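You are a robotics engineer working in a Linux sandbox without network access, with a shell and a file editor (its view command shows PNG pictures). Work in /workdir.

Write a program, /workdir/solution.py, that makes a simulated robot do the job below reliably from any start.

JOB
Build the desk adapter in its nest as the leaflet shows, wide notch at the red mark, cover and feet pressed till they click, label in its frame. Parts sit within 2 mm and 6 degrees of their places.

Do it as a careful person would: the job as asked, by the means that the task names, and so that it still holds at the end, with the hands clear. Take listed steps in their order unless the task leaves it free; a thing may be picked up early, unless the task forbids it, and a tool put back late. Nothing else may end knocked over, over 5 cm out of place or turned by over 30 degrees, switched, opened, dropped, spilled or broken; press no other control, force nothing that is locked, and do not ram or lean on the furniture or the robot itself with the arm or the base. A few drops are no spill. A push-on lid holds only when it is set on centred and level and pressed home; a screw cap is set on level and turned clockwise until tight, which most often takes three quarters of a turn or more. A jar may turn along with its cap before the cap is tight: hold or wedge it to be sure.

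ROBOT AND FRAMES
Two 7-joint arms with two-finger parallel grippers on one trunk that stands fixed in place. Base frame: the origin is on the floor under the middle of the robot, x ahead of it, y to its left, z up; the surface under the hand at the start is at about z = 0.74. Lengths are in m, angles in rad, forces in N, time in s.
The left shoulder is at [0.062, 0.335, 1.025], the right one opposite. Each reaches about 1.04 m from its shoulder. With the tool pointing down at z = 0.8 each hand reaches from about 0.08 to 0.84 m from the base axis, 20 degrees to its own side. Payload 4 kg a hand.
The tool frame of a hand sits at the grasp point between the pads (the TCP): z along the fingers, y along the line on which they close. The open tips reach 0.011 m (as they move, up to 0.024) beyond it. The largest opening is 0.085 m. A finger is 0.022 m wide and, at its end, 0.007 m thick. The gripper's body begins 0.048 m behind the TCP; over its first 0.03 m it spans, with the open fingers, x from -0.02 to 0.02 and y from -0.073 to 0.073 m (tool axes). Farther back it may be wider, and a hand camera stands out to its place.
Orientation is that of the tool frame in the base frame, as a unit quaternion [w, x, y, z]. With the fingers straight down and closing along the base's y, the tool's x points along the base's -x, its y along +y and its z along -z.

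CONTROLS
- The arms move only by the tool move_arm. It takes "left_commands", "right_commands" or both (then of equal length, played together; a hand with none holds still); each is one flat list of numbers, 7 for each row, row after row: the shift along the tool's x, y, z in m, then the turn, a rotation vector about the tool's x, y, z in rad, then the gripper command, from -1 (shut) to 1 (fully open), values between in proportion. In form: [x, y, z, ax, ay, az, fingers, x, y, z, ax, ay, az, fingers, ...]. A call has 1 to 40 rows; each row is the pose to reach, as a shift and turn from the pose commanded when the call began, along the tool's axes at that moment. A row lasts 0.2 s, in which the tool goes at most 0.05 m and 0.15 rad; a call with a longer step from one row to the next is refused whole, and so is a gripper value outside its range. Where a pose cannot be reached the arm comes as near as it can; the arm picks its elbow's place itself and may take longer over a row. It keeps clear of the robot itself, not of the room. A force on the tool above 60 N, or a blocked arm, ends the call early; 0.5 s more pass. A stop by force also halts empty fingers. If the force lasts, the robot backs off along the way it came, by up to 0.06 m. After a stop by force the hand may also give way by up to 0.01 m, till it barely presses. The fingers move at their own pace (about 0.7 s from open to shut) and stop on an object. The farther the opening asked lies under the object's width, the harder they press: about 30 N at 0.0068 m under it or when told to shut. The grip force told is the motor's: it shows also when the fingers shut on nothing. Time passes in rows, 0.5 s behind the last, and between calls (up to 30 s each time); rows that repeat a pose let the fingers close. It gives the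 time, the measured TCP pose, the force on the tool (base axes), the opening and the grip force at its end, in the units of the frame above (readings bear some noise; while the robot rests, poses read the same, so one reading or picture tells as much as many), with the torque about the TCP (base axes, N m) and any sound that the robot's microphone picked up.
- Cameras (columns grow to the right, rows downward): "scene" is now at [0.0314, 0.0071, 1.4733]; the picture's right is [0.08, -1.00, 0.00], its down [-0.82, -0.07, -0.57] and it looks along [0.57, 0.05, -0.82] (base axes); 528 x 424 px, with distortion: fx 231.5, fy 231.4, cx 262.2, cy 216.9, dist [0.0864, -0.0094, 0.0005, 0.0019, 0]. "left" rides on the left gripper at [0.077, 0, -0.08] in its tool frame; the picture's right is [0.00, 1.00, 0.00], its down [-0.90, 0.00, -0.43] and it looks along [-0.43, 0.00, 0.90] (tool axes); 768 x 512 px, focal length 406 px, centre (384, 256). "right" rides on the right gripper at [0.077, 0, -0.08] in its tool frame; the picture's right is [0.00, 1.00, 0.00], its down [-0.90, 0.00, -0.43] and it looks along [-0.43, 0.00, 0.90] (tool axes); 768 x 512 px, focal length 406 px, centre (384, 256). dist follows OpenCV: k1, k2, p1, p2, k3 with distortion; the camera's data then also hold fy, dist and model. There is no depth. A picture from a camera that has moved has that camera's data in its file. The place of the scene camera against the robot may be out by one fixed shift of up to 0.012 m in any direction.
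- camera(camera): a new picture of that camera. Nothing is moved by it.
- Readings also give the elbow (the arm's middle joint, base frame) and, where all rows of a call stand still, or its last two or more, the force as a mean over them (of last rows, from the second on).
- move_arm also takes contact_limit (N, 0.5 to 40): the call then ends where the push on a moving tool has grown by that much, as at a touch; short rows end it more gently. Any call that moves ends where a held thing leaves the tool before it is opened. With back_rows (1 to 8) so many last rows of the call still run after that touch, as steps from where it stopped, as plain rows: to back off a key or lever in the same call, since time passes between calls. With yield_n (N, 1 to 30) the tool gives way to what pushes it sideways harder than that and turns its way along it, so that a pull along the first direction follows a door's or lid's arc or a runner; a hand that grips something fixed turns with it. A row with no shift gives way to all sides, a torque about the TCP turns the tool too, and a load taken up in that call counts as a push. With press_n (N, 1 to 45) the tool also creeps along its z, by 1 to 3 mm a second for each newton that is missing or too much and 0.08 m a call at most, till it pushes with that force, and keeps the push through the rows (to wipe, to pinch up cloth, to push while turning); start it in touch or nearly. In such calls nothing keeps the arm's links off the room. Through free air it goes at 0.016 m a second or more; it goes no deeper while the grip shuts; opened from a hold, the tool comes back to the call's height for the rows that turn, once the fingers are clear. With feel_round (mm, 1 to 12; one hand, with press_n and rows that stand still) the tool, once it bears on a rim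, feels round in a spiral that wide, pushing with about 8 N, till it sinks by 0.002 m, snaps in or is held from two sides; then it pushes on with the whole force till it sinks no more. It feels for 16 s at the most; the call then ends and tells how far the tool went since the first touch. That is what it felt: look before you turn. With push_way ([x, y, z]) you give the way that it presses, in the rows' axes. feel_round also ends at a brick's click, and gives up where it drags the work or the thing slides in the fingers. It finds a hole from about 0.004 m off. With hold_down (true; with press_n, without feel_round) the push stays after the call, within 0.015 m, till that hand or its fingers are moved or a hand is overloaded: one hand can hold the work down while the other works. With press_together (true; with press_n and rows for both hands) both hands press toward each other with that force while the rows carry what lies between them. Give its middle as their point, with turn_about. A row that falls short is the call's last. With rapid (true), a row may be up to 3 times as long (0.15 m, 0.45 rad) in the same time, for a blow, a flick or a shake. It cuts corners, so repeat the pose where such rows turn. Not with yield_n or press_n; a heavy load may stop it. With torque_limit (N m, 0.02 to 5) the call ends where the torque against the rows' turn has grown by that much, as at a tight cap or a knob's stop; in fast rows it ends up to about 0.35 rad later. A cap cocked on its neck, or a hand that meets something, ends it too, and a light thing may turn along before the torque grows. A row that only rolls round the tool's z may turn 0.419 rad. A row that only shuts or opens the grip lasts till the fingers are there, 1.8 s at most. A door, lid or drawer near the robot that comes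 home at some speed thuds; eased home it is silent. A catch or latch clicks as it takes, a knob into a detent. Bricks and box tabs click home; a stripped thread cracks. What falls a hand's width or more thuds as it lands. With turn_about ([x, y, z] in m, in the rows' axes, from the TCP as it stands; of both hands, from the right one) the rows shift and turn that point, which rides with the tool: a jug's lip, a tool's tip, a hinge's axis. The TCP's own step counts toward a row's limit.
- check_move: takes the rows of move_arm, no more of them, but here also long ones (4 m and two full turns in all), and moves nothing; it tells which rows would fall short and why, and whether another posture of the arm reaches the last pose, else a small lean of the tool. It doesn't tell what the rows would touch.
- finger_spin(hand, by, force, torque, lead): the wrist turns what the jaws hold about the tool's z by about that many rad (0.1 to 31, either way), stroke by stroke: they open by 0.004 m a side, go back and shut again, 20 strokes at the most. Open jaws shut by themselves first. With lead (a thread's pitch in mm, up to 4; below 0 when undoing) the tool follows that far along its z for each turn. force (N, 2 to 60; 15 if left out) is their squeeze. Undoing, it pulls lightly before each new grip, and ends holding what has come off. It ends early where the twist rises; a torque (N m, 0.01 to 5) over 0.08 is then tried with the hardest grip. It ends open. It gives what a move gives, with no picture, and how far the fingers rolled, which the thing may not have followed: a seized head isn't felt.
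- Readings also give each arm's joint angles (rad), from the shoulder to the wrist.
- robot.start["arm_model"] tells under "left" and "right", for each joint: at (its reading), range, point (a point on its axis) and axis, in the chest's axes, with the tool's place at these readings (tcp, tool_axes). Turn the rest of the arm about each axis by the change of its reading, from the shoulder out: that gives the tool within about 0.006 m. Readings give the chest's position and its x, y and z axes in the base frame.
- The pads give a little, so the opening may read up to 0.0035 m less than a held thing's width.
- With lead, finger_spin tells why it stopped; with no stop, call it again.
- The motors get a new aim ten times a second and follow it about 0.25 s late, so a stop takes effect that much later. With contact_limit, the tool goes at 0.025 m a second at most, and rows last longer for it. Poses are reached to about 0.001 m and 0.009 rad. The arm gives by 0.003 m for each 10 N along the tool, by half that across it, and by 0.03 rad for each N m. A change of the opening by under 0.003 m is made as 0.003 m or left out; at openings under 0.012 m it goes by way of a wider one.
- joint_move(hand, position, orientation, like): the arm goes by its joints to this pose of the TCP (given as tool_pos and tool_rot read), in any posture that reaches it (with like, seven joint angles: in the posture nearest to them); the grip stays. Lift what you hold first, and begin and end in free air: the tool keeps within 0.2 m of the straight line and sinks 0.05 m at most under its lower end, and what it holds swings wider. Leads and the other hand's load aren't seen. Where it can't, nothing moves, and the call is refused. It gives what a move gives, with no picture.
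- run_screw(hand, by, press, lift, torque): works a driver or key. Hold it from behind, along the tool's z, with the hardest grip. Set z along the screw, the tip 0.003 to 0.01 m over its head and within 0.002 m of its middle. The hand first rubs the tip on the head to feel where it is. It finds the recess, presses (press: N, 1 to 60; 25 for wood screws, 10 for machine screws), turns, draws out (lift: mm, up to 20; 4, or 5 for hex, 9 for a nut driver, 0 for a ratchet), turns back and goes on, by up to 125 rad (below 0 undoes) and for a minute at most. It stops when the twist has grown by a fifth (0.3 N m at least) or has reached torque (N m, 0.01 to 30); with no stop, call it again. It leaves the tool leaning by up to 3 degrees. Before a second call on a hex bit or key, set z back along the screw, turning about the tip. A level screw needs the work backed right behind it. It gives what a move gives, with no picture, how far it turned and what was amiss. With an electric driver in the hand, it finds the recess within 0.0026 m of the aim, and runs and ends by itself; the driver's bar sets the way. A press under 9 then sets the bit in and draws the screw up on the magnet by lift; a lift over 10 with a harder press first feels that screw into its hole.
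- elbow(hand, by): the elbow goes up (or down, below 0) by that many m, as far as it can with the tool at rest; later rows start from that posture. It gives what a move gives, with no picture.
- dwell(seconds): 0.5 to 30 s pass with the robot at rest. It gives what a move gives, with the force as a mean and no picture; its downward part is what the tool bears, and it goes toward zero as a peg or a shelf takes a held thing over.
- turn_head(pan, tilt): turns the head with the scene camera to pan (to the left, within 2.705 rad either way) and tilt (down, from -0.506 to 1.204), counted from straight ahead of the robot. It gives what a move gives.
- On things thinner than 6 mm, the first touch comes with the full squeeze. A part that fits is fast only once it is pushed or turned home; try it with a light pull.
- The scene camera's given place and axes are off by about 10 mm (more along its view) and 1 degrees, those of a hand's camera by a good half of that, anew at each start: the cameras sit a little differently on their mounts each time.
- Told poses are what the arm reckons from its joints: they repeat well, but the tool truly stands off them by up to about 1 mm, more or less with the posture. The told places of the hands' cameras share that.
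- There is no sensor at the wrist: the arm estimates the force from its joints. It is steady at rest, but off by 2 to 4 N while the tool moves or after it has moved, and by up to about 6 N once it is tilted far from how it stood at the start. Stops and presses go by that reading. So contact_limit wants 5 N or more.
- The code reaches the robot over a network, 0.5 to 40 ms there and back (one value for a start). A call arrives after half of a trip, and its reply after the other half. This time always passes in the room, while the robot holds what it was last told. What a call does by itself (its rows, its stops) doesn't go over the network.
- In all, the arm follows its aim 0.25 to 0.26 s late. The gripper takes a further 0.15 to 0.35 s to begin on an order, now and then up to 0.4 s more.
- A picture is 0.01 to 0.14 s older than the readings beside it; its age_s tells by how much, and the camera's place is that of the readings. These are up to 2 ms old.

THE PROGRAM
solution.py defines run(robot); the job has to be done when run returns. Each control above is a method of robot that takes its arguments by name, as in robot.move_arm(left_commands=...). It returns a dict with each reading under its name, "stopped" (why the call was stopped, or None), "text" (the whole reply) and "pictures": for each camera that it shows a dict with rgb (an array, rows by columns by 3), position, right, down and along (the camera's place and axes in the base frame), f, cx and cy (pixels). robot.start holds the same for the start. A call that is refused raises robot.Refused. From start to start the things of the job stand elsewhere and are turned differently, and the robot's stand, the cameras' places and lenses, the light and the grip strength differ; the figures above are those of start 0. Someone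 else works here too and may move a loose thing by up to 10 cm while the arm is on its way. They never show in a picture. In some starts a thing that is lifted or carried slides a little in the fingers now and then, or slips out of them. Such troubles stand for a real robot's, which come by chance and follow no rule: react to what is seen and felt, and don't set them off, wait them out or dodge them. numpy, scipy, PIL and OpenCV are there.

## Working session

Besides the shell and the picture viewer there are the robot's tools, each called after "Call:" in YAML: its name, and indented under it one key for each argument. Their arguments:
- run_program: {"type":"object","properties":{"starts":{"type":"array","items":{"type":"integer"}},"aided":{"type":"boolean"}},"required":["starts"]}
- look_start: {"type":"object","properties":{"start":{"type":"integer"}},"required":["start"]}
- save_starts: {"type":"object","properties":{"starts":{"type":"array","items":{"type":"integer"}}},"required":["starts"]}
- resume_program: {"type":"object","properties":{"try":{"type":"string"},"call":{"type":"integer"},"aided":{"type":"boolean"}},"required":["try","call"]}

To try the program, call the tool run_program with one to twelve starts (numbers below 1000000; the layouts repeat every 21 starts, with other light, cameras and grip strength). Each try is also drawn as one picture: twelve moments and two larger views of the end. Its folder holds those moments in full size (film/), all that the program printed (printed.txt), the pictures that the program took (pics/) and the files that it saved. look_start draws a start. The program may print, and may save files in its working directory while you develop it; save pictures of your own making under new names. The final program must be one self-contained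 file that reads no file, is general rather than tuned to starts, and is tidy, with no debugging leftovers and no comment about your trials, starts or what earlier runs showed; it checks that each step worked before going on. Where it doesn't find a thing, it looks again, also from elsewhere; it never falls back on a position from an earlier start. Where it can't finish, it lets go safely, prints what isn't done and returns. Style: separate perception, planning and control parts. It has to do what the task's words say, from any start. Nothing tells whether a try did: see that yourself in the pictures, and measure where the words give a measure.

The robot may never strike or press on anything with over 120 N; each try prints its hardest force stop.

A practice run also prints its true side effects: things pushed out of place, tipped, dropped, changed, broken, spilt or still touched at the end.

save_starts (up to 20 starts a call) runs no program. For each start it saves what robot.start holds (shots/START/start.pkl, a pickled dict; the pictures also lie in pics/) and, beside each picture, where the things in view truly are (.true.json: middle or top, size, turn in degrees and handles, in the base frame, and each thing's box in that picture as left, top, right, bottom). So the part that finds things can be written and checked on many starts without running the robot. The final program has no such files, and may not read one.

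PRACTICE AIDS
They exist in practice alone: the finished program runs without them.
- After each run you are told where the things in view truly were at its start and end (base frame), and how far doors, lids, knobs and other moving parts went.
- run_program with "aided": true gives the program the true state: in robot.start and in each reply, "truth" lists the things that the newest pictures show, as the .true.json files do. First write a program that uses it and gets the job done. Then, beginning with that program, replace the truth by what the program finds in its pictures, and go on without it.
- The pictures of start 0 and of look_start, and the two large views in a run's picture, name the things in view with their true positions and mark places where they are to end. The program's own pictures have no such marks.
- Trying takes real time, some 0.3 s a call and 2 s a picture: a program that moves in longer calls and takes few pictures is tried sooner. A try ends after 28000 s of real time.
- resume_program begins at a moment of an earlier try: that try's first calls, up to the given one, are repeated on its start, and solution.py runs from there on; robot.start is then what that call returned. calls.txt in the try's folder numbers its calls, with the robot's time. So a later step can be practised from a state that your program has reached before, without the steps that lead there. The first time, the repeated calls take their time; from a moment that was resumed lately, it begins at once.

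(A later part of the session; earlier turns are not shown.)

```bash
cd /workdir/dev; cat src/00_geometry.py src/10_shape.py src/11_models.py
```

```text
"""Builds the desk adapter in its nest.

Geometry and Models hold the arithmetic and the shapes of the things. Perception finds the things
in the pictures of the hand cameras, Planning chooses hands, grips and ways, Control moves the arms,
and Job goes through the leaflet, checking each step before the next.

Poses are 4x4 matrices in the base frame. Each part's own origin is the middle of its underside,
and its own y points to the red mark once it is in its place.
"""
import itertools
from dataclasses import dataclass
from functools import cached_property, lru_cache

import cv2
import numpy as np
from scipy.spatial.transform import Rotation

# ======================================================================================== Geometry

MM = 1e-3
DEG = np.pi / 180
EX, EY, EZ = np.eye(3)
QUADRANTS = ((1, 1), (-1, 1), (-1, -1), (1, -1))
norm = np.linalg.norm


def turn(vector):
    """Rotation matrix of a rotation vector."""
    return cv2.Rodrigues(np.asarray(vector, float))[0]


def turn_of(R):
    return Rotation.from_matrix(R).as_rotvec()


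def swing(a, b):
    """The shortest turn from the direction a to the direction b, as a rotation vector."""
    axis = np.cross(a, b)
    return unit(axis) * np.arctan2(norm(axis), a @ b)


def frame(p=(0, 0, 0), R=None):
    T = np.eye(4)
    T[:3, 3] = p
    if R is not None:
        T[:3, :3] = R
    return T


def flat(x, y, z, yaw=0.0):
    return frame((x, y, z), turn(EZ * yaw))


def inv(T):
    return frame(-T[:3, :3].T @ T[:3, 3], T[:3, :3].T)


def carry(T, points):
    return np.asarray(points) @ T[:3, :3].T + T[:3, 3]


def raised(T, height):
    return frame(EZ * height) @ T


def backed(T, distance):
    """The tool pose drawn back along the fingers."""
    return T @ frame(-EZ * distance)


def step_between(A, B):
    """Shift and rotation vector that lead from A to B, in the axes of A."""
    D = inv(A) @ B
    return np.r_[D[:3, 3], turn_of(D[:3, :3])]


def gap_between(A, B):
    step = step_between(A, B)
    return norm(step[:3]), norm(step[3:])


def blend(A, B, share):
    step = step_between(A, B) * share
    return A @ frame(step[:3], turn(step[3:]))


def unit(v):
    return v / (norm(v, axis=-1, keepdims=True) + 1e-12)


def wrap(angle, period=2 * np.pi):
    return (angle + period / 2) % period - period / 2


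def yaw_of(T):
    return np.arctan2(T[1, 0] - T[0, 1], T[0, 0] + T[1, 1])


def tilt_of(T):
    return np.arccos(np.clip(T[2, 2], -1, 1))


def grid(*axes):
    """All combinations of values from -half to half, for each (half, step)."""
    ranges = [np.arange(-round(half / step), round(half / step) + 1) * step for half, step in axes]
    return np.stack(np.meshgrid(*ranges, indexing='ij'), -1).reshape(-1, len(axes))


def hand_axes(heading, lean=0.0):
    """Fingers down, the camera on the side of `heading`, the fingers leant toward that side."""
    return turn(EZ * heading) @ np.diag([1.0, -1.0, -1.0]) @ turn(EY * lean)
# ========================================================================================== Models


class Shape:
    """Sampled edges of a thing, boxes that fill it and spots of its colours. Built in mm, kept in m."""

    def __init__(self, spacing=1.5):
        self.spacing = spacing
        self.rows, self.blocks, self.dabs = [], [], []

    def count(self, length):
        return max(1, int(round(length / self.spacing)))

    def line(self, a, b, radius=0.0, out=EZ, span=0.0, tag=0):
        """An edge; with a radius, the outline of a round bar, seen within `span` degrees of `out`."""
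        a, b = np.array(a, float), np.array(b, float)
        n = self.count(norm(b - a))
        limit = np.cos(np.radians(span)) if radius else -2.0
        for s in (np.arange(n) + 0.5) / n:
            self.rows.append([*(a + s * (b - a)), *unit(b - a), radius, *unit(np.array(out, float)), limit, tag])

    def path(self, points, closed=False, **kw):
        points = list(points)
        for a, b in zip(points, points[1:] + points[:closed]):
            self.line(a, b, **kw)

    def outline(self, hx, hy, z, cut=0.0, y=0.0, **kw):
        """A level rectangle without its corners."""
        for s in (-1, 1):
            self.line((s * hx, y - hy + cut, z), (s * hx, y + hy - cut, z), **kw)
            self.line((cut - hx, y + s * hy, z), (hx - cut, y + s * hy, z), **kw)

    def ring(self, centre, radius, axis=2, tag=0):
        u, v = np.eye(3)[(axis + 1) % 3], np.eye(3)[(axis + 2) % 3]
        n = max(12, self.count(2 * np.pi * radius))
        for a in np.arange(n) * 2 * np.pi / n:
            point = np.array(centre) + radius * (u * np.cos(a) + v * np.sin(a))
            self.rows.append([*point, *(v * np.cos(a) - u * np.sin(a)), 0, *EZ, -2, tag])

    def rod(self, a, b, radius, **kw):
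        """The two outlines of a cylinder, and its filling."""
        a, b = np.array(a, float), np.array(b, float)
        for sign in (1, -1):
            self.line(a, b, radius=sign * radius, span=180, **kw)
        axis = int(np.argmax(abs(b - a)))
        for wide in (0.38, 0.7, 0.92):
            half = np.roll([0, wide, np.sqrt(1 - wide ** 2)], axis) * radius
            self.block(a - half, b + half)

    def block(self, a, b):
        self.blocks.append([np.minimum(a, b), np.maximum(a, b)])

    def box(self, hx, hy, z0, z1, y=0.0, cut=0.5):
        self.block((-hx, y - hy, z0), (hx, y + hy, z1))
        self.outline(hx, hy, z1, cut, y)
        self.outline(hx, hy, z0, cut, y)
        for sx, sy in QUADRANTS:
            self.line((sx * hx, y + sy * hy, z0 + cut), (sx * hx, y + sy * hy, z1 - cut))

    def slab(self, hx, hy, z0, z1, fillet):
        """A box with rounded upper edges."""
        self.block((-hx, -hy, z0), (hx, hy, z1 - fillet))
        self.block((fillet - hx, fillet - hy, z0), (hx - fillet, hy - fillet, z1))
        self.outline(hx, hy, z0 + 0.3, 4)
        for k in (-1, 1):
            x, y, z = k * (hx - fillet), k * (hy - fillet), z1 - fillet
            self.line((x, 4 - hy, z), (x, hy - 4, z), fillet, (k, 0, 1), 45)
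            self.line((4 - hx, y, z), (hx - 4, y, z), fillet, (0, k, 1), 45)

    def paint(self, tint, a, b, count=3, normal=(0, 0, 0)):
        """Spots of this tint on the face from corner a to b; with a normal, they count only while it points up."""
        shares = (np.arange(count) + 0.5) / count
        for point in itertools.product(*([p] if p == q else p + (q - p) * shares for p, q in zip(a, b))):
            self.dabs.append((point, normal, tint))

    def paint_box(self, tint, hx, hy, height):
        for k, z in ((-1, 0), (1, height)):
            self.paint(tint, (k * hx, -hy, 0), (k * hx, hy, height), 4, k * EX)
            self.paint(tint, (-hx, k * hy, 0), (hx, k * hy, height), 4, k * EY)
            self.paint(tint, (-hx, -hy, z), (hx, hy, z), 4, k * EZ)

    def done(self):
        spots, self.normals, self.tints = (np.array([dab[k] for dab in self.dabs]) for k in range(3))
        self.spots = spots * MM
        rows = np.array(self.rows)
        self.point, self.tangent, self.radius = rows[:, :3] * MM, rows[:, 3:6], rows[:, 6] * MM
        self.out, self.limit, self.tag = rows[:, 7:10], rows[:, 10], rows[:, 11].astype(int)
        self.boxes = np.array(self.blocks, float).reshape(-1, 2, 3) * MM
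        self.bounds = np.array([self.boxes[:, 0].min(0), self.boxes[:, 1].max(0)])
        self.corners = np.array(list(itertools.product(*self.bounds.T)))
        return self

    def hides(self, points, eye, grow=-0.12 * MM):
        """Which points are hidden from the eye, both in the shape's own frame."""
        near, far = 0.0, 1.0
        for k in range(3):
            way = eye[k] - points[:, k, None]
            way = 1.0 / np.where(abs(way) < 1e-9, 1e-9, way)
            a, b = ((self.boxes[:, end, k] + margin - points[:, k, None]) * way for end, margin in enumerate((-grow, grow)))
            near, far = np.maximum(near, np.minimum(a, b)), np.minimum(far, np.maximum(a, b))
        return (far > near).any(1)

    def shown_spots(self, T, eye):
        """Which colour spots count for this eye while the shape stands at T."""
        lit = (self.normals @ T[2, :3] > 0.5) | ~self.normals.any(1)
        return lit & ~self.hides(self.spots, carry(inv(T), eye), -0.2 * MM)

    def seen_from(self, eye):
        """The edge points for this eye, and which of them the shape itself leaves in sight."""
        side = unit(np.cross(self.tangent, eye - self.point))
        facing = (side * self.out).sum(1)
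        side *= np.where(self.limit > -1, np.sign(facing), 1.0)[:, None]
        points = self.point + side * self.radius[:, None]
        return points, (abs(facing) >= self.limit) & ~self.hides(points, eye)
END = 1  # tags the edges that tell one end of a thing from the other
WIDEST = 0.085
MOUNT = frame((0.077, 0, -0.0797), turn(-EY * 0.4449) @ turn(EZ * np.pi / 2))


def tip_beyond(width):
    """How far the finger tips reach beyond the TCP at this opening."""
    return 0.0241 - 0.055 + np.sqrt(0.055 ** 2 - (width / 2 - 0.0062) ** 2)


@lru_cache(64)
def finger_shape(width):
    s = Shape(0.8)
    end, half, corner = tip_beyond(width) / MM + 1.0, 10.93, 5.12
    root, bend = end - 37.5, end - corner
    for side in (-1, 1):
        inner, seam, outer = (side * (width / MM / 2 + depth) for depth in (0.12, 1.66, 6.76))
        s.block((-half, inner + side * 0.2, root), (half, outer - side * 0.2, bend))
        s.block((corner - half, inner + side * 0.2, root), (half - corner, outer - side * 0.2, end))
        s.block((-7, outer, root), (7, outer + side * 6, end - 14))
        s.block((-half, inner + side * 2, root - 30), (half - 1, outer + side * 25, root - 1))
        for x, y in ((half, outer), (half, seam), (-half, inner)):
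            s.line((x, y, root + 1), (x, y, bend))
        s.line((corner - half, inner, end), (half - corner, inner, end))
        s.line((half, seam + side * 0.5, root), (half, outer - side * 0.5, root))
        s.line((half - 1, inner, root), (1 - half, inner, root))
        s.line((half - corner, inner + side, bend), (half - corner, outer - side, bend), corner, (1, 0, 1), 45)
        s.path([(corner - half - corner * np.cos(a), inner, bend + corner * np.sin(a)) for a in np.arange(5) * np.pi / 8])
    return s.done()


def nest_shape():
    s = Shape(2.0)
    s.slab(58, 86, 0, 12, 2.4)
    for quadrant in QUADRANTS:
        m = np.array([*quadrant, 1])
        for x, y, z in ((31.4, 64.2, 21.9), (29.4, 62.3, 12)):
            s.path(m * [(x, 35.8, z), (40.9, 35.8, z), (40.9, 73.5, z), (13.85, 73.5, z), (13.85, y, z), (x, y, z)], True)
        s.path(m * [(29.4, 35.8, 18.9), (29.4, 62.3, 18.9), (13.85, 62.3, 18.9)])
        for x, y, z in ((31.4, 64.2, 21.9), (29.4, 62.3, 18.9)):
            s.block(m * (x, 35.8, 12), m * (40.9, 73.5, z))
            s.block(m * (13.85, y, 12), m * (40.9, 73.5, z))
        s.ring(m * (49.3, 76.7, 12.7), 4.05)
        s.ring(m * (49.3, 76.7, 14.1), 1.4)
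    s.outline(11.2, 8, 17.9, 2, 73.1, tag=END)
    s.block((-11.2, 65.1, 12), (11.2, 81.1, 17.9))
    s.paint('red', (-9, 67, 17.9), (9, 79, 17.9))
    s.paint('beige', (-11, -81, 12), (11, -65, 12), 2)
    s.paint('beige', (-58, -74, 12), (58, 74, 12), 6)
    return s.done()


def shell_shape():
    s = Shape()
    s.block((-28, -61, 0), (28, 61, 3.6))
    s.paint('dark', (-25, -38, 3.6), (25, 38, 3.6), 4)
    for k, notch, pocket in ((1, 10.76, 12.5), (-1, 6.65, 8.5)):
        s.block((k * 25.9, -57.5, 0), (k * 29, 57.5, 18))
        s.line((k * 29, -57.5, 18), (k * 29, 57.5, 18))
        s.line((k * 25.9, -58.9, 18), (k * 25.9, 58.9, 18))
        s.line((k * 25.9, -38.6, 3.6), (k * 25.9, 38.6, 3.6))
        s.line((k * 27, -57.5, 2), (k * 27, 57.5, 2), 2, (k, 0, -1), 45)
        s.line((-24.5, k * 60, 2), (24.5, k * 60, 2), 2, (0, k, -1), 45)
        s.block((-notch, k * 58.9, 0), (notch, k * 62, 9.5))
        s.path([(-notch, k * 58.9, 9.5), (notch, k * 58.9, 9.5), (notch, k * 62, 9.5), (-notch, k * 62, 9.5)], True, tag=END)
        s.block((-25.9, k * 42.6, 0), (25.9, k * 44.8, 12.3))
        s.block((-25.9, k * 38.6, 0), (25.9, k * 42.6, 7.1))
        for y, z in ((42.6, 12.3), (44.8, 12.3), (38.6, 7.1), (38.6, 3.6), (42.6, 7.1)):
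            s.line((-25.9, k * y, z), (25.9, k * y, z))
        for j in (1, -1):
            m = np.array([j, k, 1])
            s.block(m * (notch, 58.9, 0), m * (27.8, 62, 18))
            s.paint('dark', m * (15, 48, 14.1), m * (27, 60, 14.1), 2)
            s.line(m * (25.9, 58.9, 18), m * (notch, 58.9, 18))
            s.path(m * [(notch, 62, 18), (24.5, 62, 18), (27.7, 60.7, 18), (29, 57.5, 18)])
            s.path(m * [(notch, 58.9, 9.5), (notch, 58.9, 18), (notch, 62, 18), (notch, 62, 9.5)], tag=END)
            s.block(m * (pocket, 44.8, 0), m * (pocket + 2.35, 58.9, 14.1))
            for x in (pocket, pocket + 2.35):
                s.line(m * (x, 44.8, 14.1), m * (x, 58.9, 14.1), tag=END)
            s.line(m * (24.5, 57.5, 2), m * (24.5, 57.5, 17), 4.5, (j, k, 0), 45)
    return s.done()


def channel_shape():
    s = Shape()
    s.block((-25.5, -38, 0), (25.5, 38, 1))
    s.paint('amber', (-24.5, -38, 1), (24.5, 38, 1), 5)
    for k in (1, -1):
        s.block((k * 24.5, -38, 0), (k * 25.5, 38, 24))
        s.paint('amber', (k * 24.5, -38, 1), (k * 24.5, 38, 24))
        for x, z in ((25.5, 24), (24.5, 24), (25.5, 0), (24.5, 1)):
            s.line((k * x, -38, z), (k * x, 38, z))
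        s.line((-25.5, k * 38, 1), (25.5, k * 38, 1))
        for x in (-25.5, -24.5, 24.5, 25.5):
            s.line((x, k * 38, 1), (x, k * 38, 24))
    return s.done()


def board_shape():
    s = Shape(1.2)
    s.block((-23.5, -42, 0), (23.5, 42, 1.6))
    s.outline(23.5, 42, 1.6, 0.5)
    s.block((-16.7, -10.9, 1.6), (16.7, 11.2, 20.5))
    s.block((-9, -15.2, 4.6), (9, 15.6, 17.4))
    for k in (1, -1):
        s.line((k * 16.2, -8.3, 20), (k * 16.2, 8.7, 20), 1, (k, 0, 1), 45)
        for half, y, z in ((16.2, 9.5, 21), (15.2, 11.05, 20.8), (9, 15.4, 17.4)):
            s.line((-half, 0.2 + k * y, z), (half, 0.2 + k * y, z))
        for x in (-17.2, 17.2):
            s.line((x, 0.2 + k * 9.5, 3.6), (x, 0.2 + k * 9.5, 19))
    s.paint('yellow', (-17, -9, 21), (17, 9, 21), 4)
    for k in (1, -1):
        s.paint('yellow', (-8, k * 13.3, 17.4), (8, k * 13.3, 17.4), 2)
    s.paint('brown', (-16, 30, 13.5), (16, 38, 13.5))
    s.rod((-16.7, 34, 7.6), (16.55, 34, 7.6), 5.9, tag=END)
    for x in (-16.7, 16.55):
        s.ring((x, 34, 7.6), 5.9, axis=0, tag=END)
    for x in (-14.03, -3.1, 7.83):
        s.rod((x, -34.8, 1.6), (x, -34.8, 13), 4.27, tag=END)
        s.ring((x, -34.8, 13), 3.04, tag=END)
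    return s.done()


def plug_shape(tint, half, nose, facing):
    s = Shape(0.8)
    s.box(half, 6.7, 0, 24, cut=1.0)
    s.paint_box(tint, half, 6.7, 24)
    back, front = facing * 6.7, facing * 9.6
    s.paint('black', (-nose, front, 9.5), (nose, front, 21), 2)
    s.paint('black', (-nose, facing * 8.3, 21), (nose, facing * 8.3, 21), 6)
    s.block((-nose, 0, 9.5), (nose, front, 21))
    s.path([(-nose, front, 9.5), (-nose, front, 21), (nose, front, 21), (nose, front, 9.5)], True, tag=END)
    s.line((-nose, back, 21), (nose, back, 21), tag=END)
    for x in (-nose, nose):
        s.path([(x, back, 9.5), (x, back, 21), (x, front, 21)], tag=END)
    return s.done()


def box_shape(tint, hx, hy, height):
    s = Shape(1.0)
    s.box(hx, hy, 0, height)
    s.paint_box(tint, hx, hy, height)
    return s.done()


def foot_shape():
    s = Shape(0.6)
    s.rod((0, 0, 4), (0, 0, 11), 6.5)
    s.rod((0, 0, 0), (0, 0, 4), 1.8, tag=END)
    s.block((-3.9, -3.9, 4), (3.9, 3.9, 12))
    s.ring((0, 0, 0), 1.8, tag=END)
    s.ring((0, 0, 4.1), 6.45)
    s.ring((0, 0, 11.4), 6.25)
    s.paint('grey', (-5, -5, 12), (5, 5, 12), 4, EZ)
    s.paint('grey', (-5, -5, 4), (5, 5, 4), 4, -EZ)
    for a in np.arange(12) * np.pi / 6:
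        x, y = 6.5 * np.cos(a), 6.5 * np.sin(a)
        s.paint('grey', (x, y, 4), (x, y, 11), 2, (np.cos(a), np.sin(a), 0))
    return s.done()


def label_shape():
    s = Shape(1.0)
    s.block((-17, -28, 0), (17, 28, 0.4))
    s.outline(17, 28, 0.4, 0.5)
    s.paint('white', (-17, -28, 0.4), (17, 28, 0.4), 5)
    return s.done()


def feeder_shape():
    s = Shape(2.5)
    s.slab(60, 55, 0, 75, 3)
    s.block((-50, -63, 73), (50, -55, 75))
    s.line((-50, -63, 75), (50, -63, 75), tag=END)
    s.paint('slate', (-60, -20, 75), (60, 55, 75), 5)
    for k in (1, -1):
        s.paint('slate', (k * 22, -55, 75), (k * 60, -20, 75), 2)
    s.paint('white', (-15, -53, 75.4), (15, -33, 75.4), 2)
    return s.done()


def cover_shape():
    s = Shape()
    s.block((-27, -60, 4.5), (27, 60, 20))
    s.block((-29, -58, 0), (29, 58, 18))
    s.block((-25, -62, 4.5), (25, 62, 18))
    for k, notch in ((1, 10.76), (-1, 6.9)):
        s.line((k * 27, -58, 18), (k * 27, 58, 18), 2, (k, 0, 1), 45)
        s.line((-25, k * 60, 18), (25, k * 60, 18), 2, (0, k, 1), 45)
        s.line((k * 29, -58, 0.1), (k * 29, 58, 0.1))
        s.line((-notch, k * 62, 4.3), (notch, k * 62, 4.3), tag=END)
        for j in (1, -1):
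            m = np.array([j, k, 1])
            s.block(m * (notch, 59, 0), m * (27.8, 62, 5.5))
            s.path(m * [(notch, 62, 4.3), (notch, 62, 0.1), (25, 62, 0.1)], tag=END)
            s.line(m * (25, 58, 1), m * (25, 58, 18), 4, (j, k, 0), 45)
            s.ring(m * (19.14, 49.33, 20), 5.9)
            s.ring(m * (19.14, 49.33, 20), 2.4)
    s.paint('dark', (-29, -62, 20), (29, 62, 20), 6)
    s.outline(18, 29.3, 20, 0.5)
    s.outline(19, 30.3, 20, 0.5)
    return s.done()
```

```bash
cd /workdir/dev; cat src/12_kinds.py src/20_vision.py src/21_find.py
```

```text
@dataclass(eq=False)
class Kind:
    """A kind of thing: how it looks and how it may lie."""
    name: str
    shape: Shape
    tint: str
    face: tuple  # half sizes and height of the face that shows the tint from above, in m
    alike: int = 1  # in how many turns about its own z it is the same; 0 if it is round
    stand: float = 0.0  # height over the bench at which it is offered
    tumbles: tuple = ()  # other ways in which it can lie, as turns about its own x and y in degrees


def sizes(*millimetres):
    return tuple(value * MM for value in millimetres)


ON_ANY_SIDE = ((90, 0), (-90, 0), (0, 90), (0, -90), (180, 0))
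NEST = Kind('nest', nest_shape(), 'beige', sizes(58, 86, 12))
FEEDER = Kind('label feeder', feeder_shape(), 'slate', sizes(60, 55, 75))
SHELL = Kind('lower shell', shell_shape(), 'dark', sizes(29, 62, 12))
CHANNEL = Kind('shield channel', channel_shape(), 'amber', sizes(24, 38, 4), alike=2)
BOARD = Kind('circuit board', board_shape(), 'yellow', sizes(17, 15, 21))
BLOCK = Kind('output block', plug_shape('orange', 8, 5.6, -1), 'orange', sizes(8, 6.7, 24), tumbles=ON_ANY_SIDE)
INLET = Kind('inlet', plug_shape('grey', 12, 9.3, 1), 'grey', sizes(12, 6.7, 24), tumbles=ON_ANY_SIDE)
PAD = Kind('thermal pad', box_shape('blue', 12, 12, 3), 'blue', sizes(12, 12, 3), alike=4, stand=0.018)
CAN = Kind('shield can', box_shape('copper', 19.5, 17.5, 24), 'copper', sizes(19.5, 17.5, 24), alike=2)
COVER = Kind('cover', cover_shape(), 'dark', sizes(29, 62, 20))
FOOT = Kind('rubber foot', foot_shape(), 'grey', sizes(6, 6, 12), alike=0, tumbles=((180, 0), (90, 0), (41.6, 0)))
LABEL = Kind('label', label_shape(), 'white', sizes(17, 28, 0.4), alike=2, stand=0.0752)

# Ranges of lightness, redness and blueness, as logarithms against the green mat's, with grey at zero.
TINTS = {
    'mat': ((-1.2, 0.5), (-0.55, -0.17), (-0.3, -0.03)),
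    'black': ((-3.0, -0.6), (-0.3, 0.2), (-0.2, 0.2)),
    'dark': ((-3.0, -0.15), (-0.15, 0.08), (-0.03, 0.22)),
    'slate': ((-0.8, 0.1), (-0.1, 0.02), (0.02, 0.14)),
    'grey': ((-0.25, 0.65), (-0.07, 0.05), (-0.04, 0.08)),
    'white': ((0.2, 1.2), (-0.12, 0.1), (-0.12, 0.08)),
    'beige': ((0.05, 0.9), (-0.03, 0.12), (-0.2, -0.06)),
    'red': ((-1.2, 0.7), (0.17, 1.6), (-0.2, 0.2)),
    'brown': ((-1.5, 0.2), (0.1, 0.8), (-0.5, 0.0)),
    'pink': ((-0.5, 0.4), (0.22, 0.38), (0.0, 0.14)),
    'blue': ((-0.2, 0.7), (-0.6, -0.25), (0.1, 0.4)),
    'yellow': ((0.15, 1.0), (-0.08, 0.12), (-1.6, -0.45)),
    'amber': ((-0.7, 0.5), (0.2, 0.45), (-1.7, -0.6)),
    'orange': ((-0.8, 0.5), (0.48, 0.85), (-1.4, -0.4)),
    'copper': ((-1.1, 0.8), (0.17, 0.53), (-0.62, -0.24)),
}
# ====================================================================================== Perception


class Picture:
    """One picture of a hand camera, with the poses of tool and camera in the base frame."""

    def __init__(self, data, tool, mount, width):
        self.rgb, self.tool, self.pose = data['rgb'], tool, tool @ mount
        self.f, self.centre = data['f'], np.array([data['cx'], data['cy']]) - 0.5
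        self.size = np.array(self.rgb.shape[1::-1])
        self.smooth = cv2.GaussianBlur(self.rgb.astype(np.float32), (0, 0), 0.7)
        self.fingers = finger_shape(round(width, 4))
        self.grains, self.likenesses = {}, {}

    @property
    def eye(self):
        return self.pose[:3, 3]

    def project(self, points):
        q = (points - self.eye) @ self.pose[:3, :3]
        return q[..., :2] / np.maximum(q[..., 2:], 1e-3) * self.f + self.centre

    def inside(self, uv, margin=4):
        return ((uv > margin) & (uv < self.size - 1 - margin)).all(-1)

    def in_sight(self, points, others=()):
        """Which points are in the picture, and hidden by none of the `others`: (shape, pose, margin)."""
        free = self.inside(self.project(points))
        for shape, T, margin in others:
            back = inv(T)
            free[free] = ~shape.hides(carry(back, points[free]), carry(back, self.eye), margin)
        return free

    @cached_property
    def colours(self):
        """Lightness, redness and blueness of each pixel, balanced on the green mat."""
        some = self.smooth[::5, ::5].reshape(-1, 3)
        green = some[(some[:, 1] > 1.2 * some[:, 0]) & (some[:, 1] > 0.98 * some[:, 2]) & (some[:, 1] > 40)]
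        mat = np.median(green, 0) if len(green) > 100 else np.array([83, 126, 110])
        r, g, b = cv2.split(np.log((self.smooth + 10) / (mat + 10)).astype(np.float32))
        return g, r - g - 0.375, b - g - 0.14

    @cached_property
    def open_view(self):
        """1 where the hand's own fingers leave the view free."""
        free = np.ones(self.rgb.shape[:2], np.float32)
        for low, high in self.fingers.boxes:
            corners = np.array(list(itertools.product(*zip(low - 0.7 * MM, high + 0.7 * MM))))
            cv2.fillConvexPoly(free, cv2.convexHull(self.project(carry(self.tool, corners)).astype(np.int32)), 0)
        return free

    def likeness(self, tint):
        """From 0 to 1, how well each pixel has this tint."""
        if tint not in self.likenesses:
            outside = [np.maximum(low - value, value - high) / fade
                       for value, (low, high), fade in zip(self.colours, TINTS[tint], (0.2, 0.07, 0.06))]
            self.likenesses[tint] = np.clip(1 - np.maximum.reduce(outside), 0, 1) * self.open_view
        return self.likenesses[tint]

    def look_up(self, image, points):
        """The image's values at a table of points in the room."""
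        uv = self.project(points).astype(np.float32)
        return cv2.remap(image, uv[..., 0], uv[..., 1], cv2.INTER_LINEAR)

    def edges(self, shape, T, others=()):
        """Indices, points, pixels and image normals of the shape's edges in sight."""
        local, free = shape.seen_from(carry(inv(T), self.eye))
        index = np.flatnonzero(free)
        if shape is not self.fingers:
            others = [(self.fingers, self.tool, 0.6 * MM), *others]
        index = index[self.in_sight(carry(T, local[index]), others)]
        points = carry(T, local[index])
        uv = self.project(points)
        along = self.project(points + shape.tangent[index] @ T[:3, :3].T * 1e-4) - uv
        clear = norm(along, axis=1) > 0.03
        return index[clear], points[clear], uv[clear], unit(along[clear])[:, ::-1] * [1, -1]

    def grain(self, blur):
        """Edge directions as doubled angles, weighted by trust and spread by `blur` pixels."""
        if blur not in self.grains:
            gx, gy = (cv2.Sobel(self.smooth, cv2.CV_32F, a, 1 - a) / 8 for a in (1, 0))
            xx, yy, xy = (gx * gx).sum(2), (gy * gy).sum(2), (gx * gy).sum(2)
            strength = np.sqrt(xx + yy)
            ridge = np.clip(strength / (cv2.dilate(strength, np.ones((3, 3), np.uint8)) + 1e-6) * 3 - 2, 0, 1)
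            directions = np.dstack([xx - yy, 2 * xy]) * (trust(strength) * ridge / (xx + yy + 1e-6))[..., None]
            self.grains[blur] = cv2.GaussianBlur(directions.astype(np.float32), (0, 0), blur) * (1.5 * blur)
        return self.grains[blur]

    def agreement(self, shape, T, shifts, blur, others=(), most=160):
        """How well the shape's edges meet the picture's, for each of these shifts from T."""
        _, points, _, normal = self.edges(shape, T, others)
        if len(points) < 8:
            return np.zeros(len(shifts))
        pick = np.linspace(0, len(points) - 1, min(most, len(points))).astype(int)
        nx, ny = normal[pick].T
        found = self.look_up(self.grain(blur), points[pick] + shifts[:, None])
        return np.minimum(found[..., 0] * (nx * nx - ny * ny) + found[..., 1] * (2 * nx * ny), 0.8).mean(1)

    def find_edges(self, uv, normal, reach):
        """The four clearest colour steps across each edge point: their offsets and strengths."""
        if not len(uv):
            return np.zeros((0, 4)), np.zeros((0, 4))
        steps = np.arange(-np.ceil(reach) - 1, np.ceil(reach) + 1.25, 0.5)
        line, along = uv[:, None] + steps[:, None] * normal[:, None], (normal[:, ::-1] * [1, -1])[:, None]
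        colour = sum(cv2.remap(self.smooth, (line + k * along).astype(np.float32), None, cv2.INTER_CUBIC,
                               borderMode=cv2.BORDER_REPLICATE) for k in (-1.3, 0, 1.3)) / 3
        contrast = norm(colour[:, 2:] - colour[:, :-2], axis=2)
        left, mid, right = contrast[:, :-2], contrast[:, 1:-1], contrast[:, 2:]
        offset = steps[2:-2] + 0.25 * (left - right) / np.minimum(left - 2 * mid + right, -1e-6)
        peaks = mid * ((mid >= left) & (mid > right))
        best = np.argsort(-peaks, axis=1)[:, :4]
        strength = np.take_along_axis(peaks, best, 1)
        return np.take_along_axis(offset, best, 1) * (strength > 0), strength

    def tint_shares(self, shape, T, others=()):
        """For each of the shape's colour spots in sight, how well the picture has its tint."""
        points = carry(T, shape.spots)
        free = shape.shown_spots(T, self.eye) & self.in_sight(points, [(self.fingers, self.tool, MM), *others])
        return np.array([self.look_up(self.likeness(tint), point[None, None])[0, 0]
                         for point, tint in zip(points[free], shape.tints[free])])

    def bare_share(self, shape, T, others=()):
        """How much of the bench just round the shape shows the mat or its yellow line."""
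        corners = carry(T, shape.corners)
        margin = 2 * MM + 4 * norm(T[:3, 3] - self.eye) / self.f
        (x, y), size, angle = cv2.minAreaRect(np.float32(corners[:, :2]))
        ring = carry(flat(x, y, corners[:, 2].min(), angle * DEG), RIM * [*np.array(size) / 2 + margin, 0])
        ring = ring[self.in_sight(ring, [(shape, T, margin / 2), (self.fingers, self.tool, MM), *others])][None]
        if ring.shape[1] < 3:
            return 0.5
        return np.maximum(*(self.look_up(self.likeness(tint), ring) for tint in ('mat', 'yellow'))).mean()


RIM = np.array([(x, y, 0) for x, y in grid((1, 1 / 3), (1, 1 / 3)) if max(abs(x), abs(y)) > 0.9])


def trust(strength):
    """Weight of an edge: none in the grain, full from a clear step on."""
    return np.clip((strength - 2.0) / 14.0, 0, 1)


def settle(A, offsets, strength, reach, stiffness, pull, finest=0.8):
    """The linear step that lays the edge points on colour steps, drawing the net ever tighter."""
    step, merit = np.zeros(A.shape[1]), trust(strength)
    for width in np.geomspace(max(reach * 0.7, finest), max(reach * 0.2, finest), 10):
        share = merit * np.exp(-0.5 * ((offsets - (A @ step)[:, None]) / width) ** 2)
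        total = share.sum(1)
        aim = (share * offsets).sum(1) / (total + 1e-9)
        weight = np.minimum(total, 1) / (0.8 * width) ** 2
        H = A.T @ (A * weight[:, None]) + stiffness
        step = np.linalg.solve(H, A.T @ (weight * aim) + pull)
    return step, H, share.max(1)


class Fit:
    """A shape's pose as the pictures show it; `match` is the share of its edges that were found.

    `slack` tells how far it may stray from `expected` in shifts and turns about the axes of `pivot`.
    """

    def __init__(self, shape, T, pictures, slack, reaches=(5, 2), others=(), pivot=None, expected=None):
        stiffness = np.diag(1.0 / np.asarray(slack, float) ** 2)
        pivot = frame(T[:3, 3]) if pivot is None else pivot
        expected = T if expected is None else expected
        self.T, self.match, self.spread = T, 0.0, np.asarray(slack, float)
        self.shares, self.tags = np.zeros(0), np.zeros(0)
        for reach in reaches:
            rows = [self.measure(shape, picture, reach, others, pivot) for picture in pictures]
            A, offsets, strength, index = (np.concatenate(part) for part in zip(*rows))
            if len(A) < 8:
                self.match = 0.0
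                return
            pull = -stiffness @ step_between(pivot, self.T @ inv(expected) @ pivot)
            step, H, self.shares = settle(A, offsets, strength, reach, stiffness, pull)
            self.T = pivot @ frame(step[:3], turn(step[3:])) @ inv(pivot) @ self.T
            self.match, self.spread, self.tags = self.shares.mean(), np.sqrt(np.diag(np.linalg.inv(H))), shape.tag[index]

    def measure(self, shape, picture, reach, others, pivot):
        index, points, uv, normal = picture.edges(shape, self.T, others)
        q = (points - picture.eye) @ picture.pose[:3, :3]
        push = np.c_[normal, -(normal * q[:, :2]).sum(1) / q[:, 2]] * (picture.f / q[:, 2:])
        push = push @ picture.pose[:3, :3].T @ pivot[:3, :3]
        return np.c_[push, np.cross(carry(inv(pivot), points), push)], *picture.find_edges(uv, normal, reach), index


def camera_mount(picture):
    """Where the camera truly sits on the tool, from where it sees the fingers; None if it can't tell."""
    shifts = grid(*[(0.021, 0.0015)] * 3) @ picture.tool[:3, :3].T
    start = frame(shifts[picture.agreement(picture.fingers, picture.tool, shifts, 3.0, most=100).argmax()])
    fit = Fit(picture.fingers, start @ picture.tool, [picture], [0.008] * 3 + [0.012] * 3, (10, 5, 3, 2))
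    return inv(fit.T) @ picture.pose if fit.match > 0.6 else None
BENCH = np.array([(0.22, -0.56), (0.92, 0.60)])  # the stretch that is searched
ON_BENCH = (6 * MM, 6 * MM, 0.4 * MM, 0.004, 0.004, 0.1)


@dataclass(eq=False)
class Thing:
    """A thing as last seen. `margin` is how much better this way round fitted than any other."""
    kind: Kind
    T: np.ndarray
    score: float = 1.0
    margin: float = 1.0

    @property
    def middle(self):
        return carry(self.T, self.kind.shape.bounds.mean(0))


def resting(kind, level, tumble=(0, 0)):
    """The pose of a thing that lies this way up at this level, with its middle over the origin."""
    R = turn(EX * tumble[0] * DEG + EY * tumble[1] * DEG)
    shape = kind.shape
    solid = np.array([corner for box in shape.boxes for corner in itertools.product(*box.T)])
    points = (shape.point[shape.radius == 0] if kind.alike == 0 else solid) @ R.T
    return frame((*-(R @ [0, 0, shape.bounds[1, 2] / 2])[:2], level - points[:, 2].min()), R)


def bench_cells(cell, height):
    xs, ys = (np.arange(low, high, cell) for low, high in BENCH.T)
    return np.stack(np.broadcast_arrays(xs[:, None], ys, height), -1)


def patches(picture, tint, half, height, most):
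    """Middles of the patches of this tint that have about this size, if they lie at this height."""
    cell = min(half) / 2.5
    cells = bench_cells(cell, height)
    view = picture.look_up(picture.likeness(tint), cells)
    wide = 2 * int(2 * max(half) / cell) + 3
    score = cv2.GaussianBlur(view, (0, 0), 1.5) - 0.8 * cv2.blur(view, (wide, wide))
    peaks = np.argwhere((score >= cv2.dilate(score, np.ones((7, 7), np.uint8))) & (score > 0.15))
    return [cells[i, j] for i, j in sorted(peaks, key=lambda p: -score[tuple(p)])[:most]]


def by_colour(picture, kind, rest, half, near):
    """The pose near this point in which the thing covers its tint and no more, and how well it does."""
    shape, cell = kind.shape, min(half) / 4
    heights = carry(rest, shape.corners)[:, 2]
    rims = [RIM * [half[0] + 1.5 * cell + MM, half[1] + 1.5 * cell + MM, 0] + EZ * z for z in (heights.min(), heights.max())]
    span = max(half) - min(half) + 3 * cell
    places = (grid((span, cell), (span, cell), (0, 1)) + [*near[:2], 0])[:, None]
    like, best = picture.likeness(kind.tint), (-1.0, None)
    count = 1 if kind.alike == 0 and abs(rest[2, 2]) > 0.99 else int(np.pi * max(half) / cell)
    for yaw in np.arange(count) * np.pi / count:
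        shown = shape.shown_spots(flat(*near[:2], 0, yaw) @ rest, picture.eye) & (shape.tints == kind.tint)
        if shown.sum() < 3:
            continue
        inner = places + carry(flat(0, 0, 0, yaw) @ rest, shape.spots[shown])
        seen = np.maximum(picture.look_up(picture.open_view, inner).sum(1), 0.7 * shown.sum())
        spilt = np.minimum(*(picture.look_up(like, places + carry(flat(0, 0, 0, yaw), rim)) for rim in rims)).mean(1)
        scores = picture.look_up(like, inner).sum(1) / seen - 1.5 * spilt
        if scores.max() > best[0]:
            best = scores.max(), flat(*places[scores.argmax(), 0], yaw) @ rest
    return best


def turned(T, yaw, about):
    """T turned about the upright through a point."""
    return flat(*about, yaw) @ frame(-np.asarray(about)) @ T


def by_edges(picture, shape, T, span, swivel, slack=ON_BENCH, others=()):
    """Fits a shape that stands within `span` m and `swivel` rad of T."""
    middle = carry(T, shape.bounds.mean(0))
    pixel = norm(middle - picture.eye) / picture.f
    blur = 1.5 if span < 8 * pixel else 3.0
    step = blur * pixel
    shifts = grid((span, step), (span, step), (0, 1))
    best = -1.0, T
    for yaw in grid((swivel, max(1.5 * step / norm(shape.bounds[1, :2]), swivel / 4, 1e-3)))[:, 0]:
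        guess = turned(T, yaw, middle)
        scores = picture.agreement(shape, guess, shifts, blur, others)
        if scores.max() > best[0]:
            best = scores.max(), frame(shifts[scores.argmax()]) @ guess
    return Fit(shape, best[1], [picture], slack, (1.5 * blur + 1, 2), others)


def judge(picture, kind, T, span, swivel, others=()):
    """The thing fitted near T, scored by its edges and colours."""
    fit = by_edges(picture, kind.shape, T, span, swivel, others=others)
    shares = picture.tint_shares(kind.shape, fit.T, others)
    seen = picture.in_sight(carry(fit.T, kind.shape.corners), [(picture.fingers, picture.tool, 0), *others]).mean()
    return Thing(kind, fit.T, (fit.match + shares.mean()) / 2 * min(1, seen + 0.4) if len(shares) > 3 else 0.0)


def readings(picture, kind, T, span, others=()):
    """The thing fitted near T in each of the ways round that are easily taken for one another."""
    upright, middle = tilt_of(T) < 0.3, carry(T, EZ * kind.shape.bounds[1, 2] / 2)
    if kind.alike == 0 and abs(T[2, 2]) > 0.95:
        return [judge(picture, kind, T, span, 0, others)]
    ways = 12 if kind.tumbles else 4 if max(kind.face[:2]) < 1.3 * min(kind.face[:2]) else 2
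    return [judge(picture, kind, turned(T, 2 * np.pi * k / ways, middle), span, 0.2, others)
            for k in range(ways // kind.alike if upright else ways)]


def find(picture, kind, level, tumbles=((0, 0),), most=4, others=(), on_mat=True):
    """The things of this kind that the picture shows standing at this level, best first."""
    things = []
    for tumble in tumbles:
        rest = resting(kind, level, tumble)
        corners = carry(rest, kind.shape.corners)
        *half, height = kind.face if tumble == (0, 0) else (*corners.max(0)[:2], corners[:, 2].max() - level)
        for near in patches(picture, kind.tint, half, level + height, 3 * most):
            cover, T = by_colour(picture, kind, rest, half, near)
            if cover > 0.3 and (not on_mat or picture.bare_share(kind.shape, T, others) > 0.45):
                things += readings(picture, kind, T, min(half) / 3 + 2 * MM, others)
    return best_of(things)


def best_of(things):
    """Keeps the best reading of each thing, with its lead over the best reading that differs from it."""
    kept = []
    for thing in sorted(things, key=lambda t: -t.score):
        rival = next((k for k in kept if norm((k.middle - thing.middle)[:2]) < 1.5 * min(k.kind.face[:2])), None)
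        if rival is None:
            kept.append(thing)
        elif twist_between(thing.kind, rival.T, thing.T) > 0.5:
            rival.margin = min(rival.margin, rival.score - thing.score)
    return kept


def twist_between(kind, A, B):
    """The angle between two poses, but for turns that leave the thing the same."""
    D = inv(A) @ B
    return np.hypot(tilt_of(D), wrap(yaw_of(D), 2 * np.pi / kind.alike) if kind.alike else 0)
```

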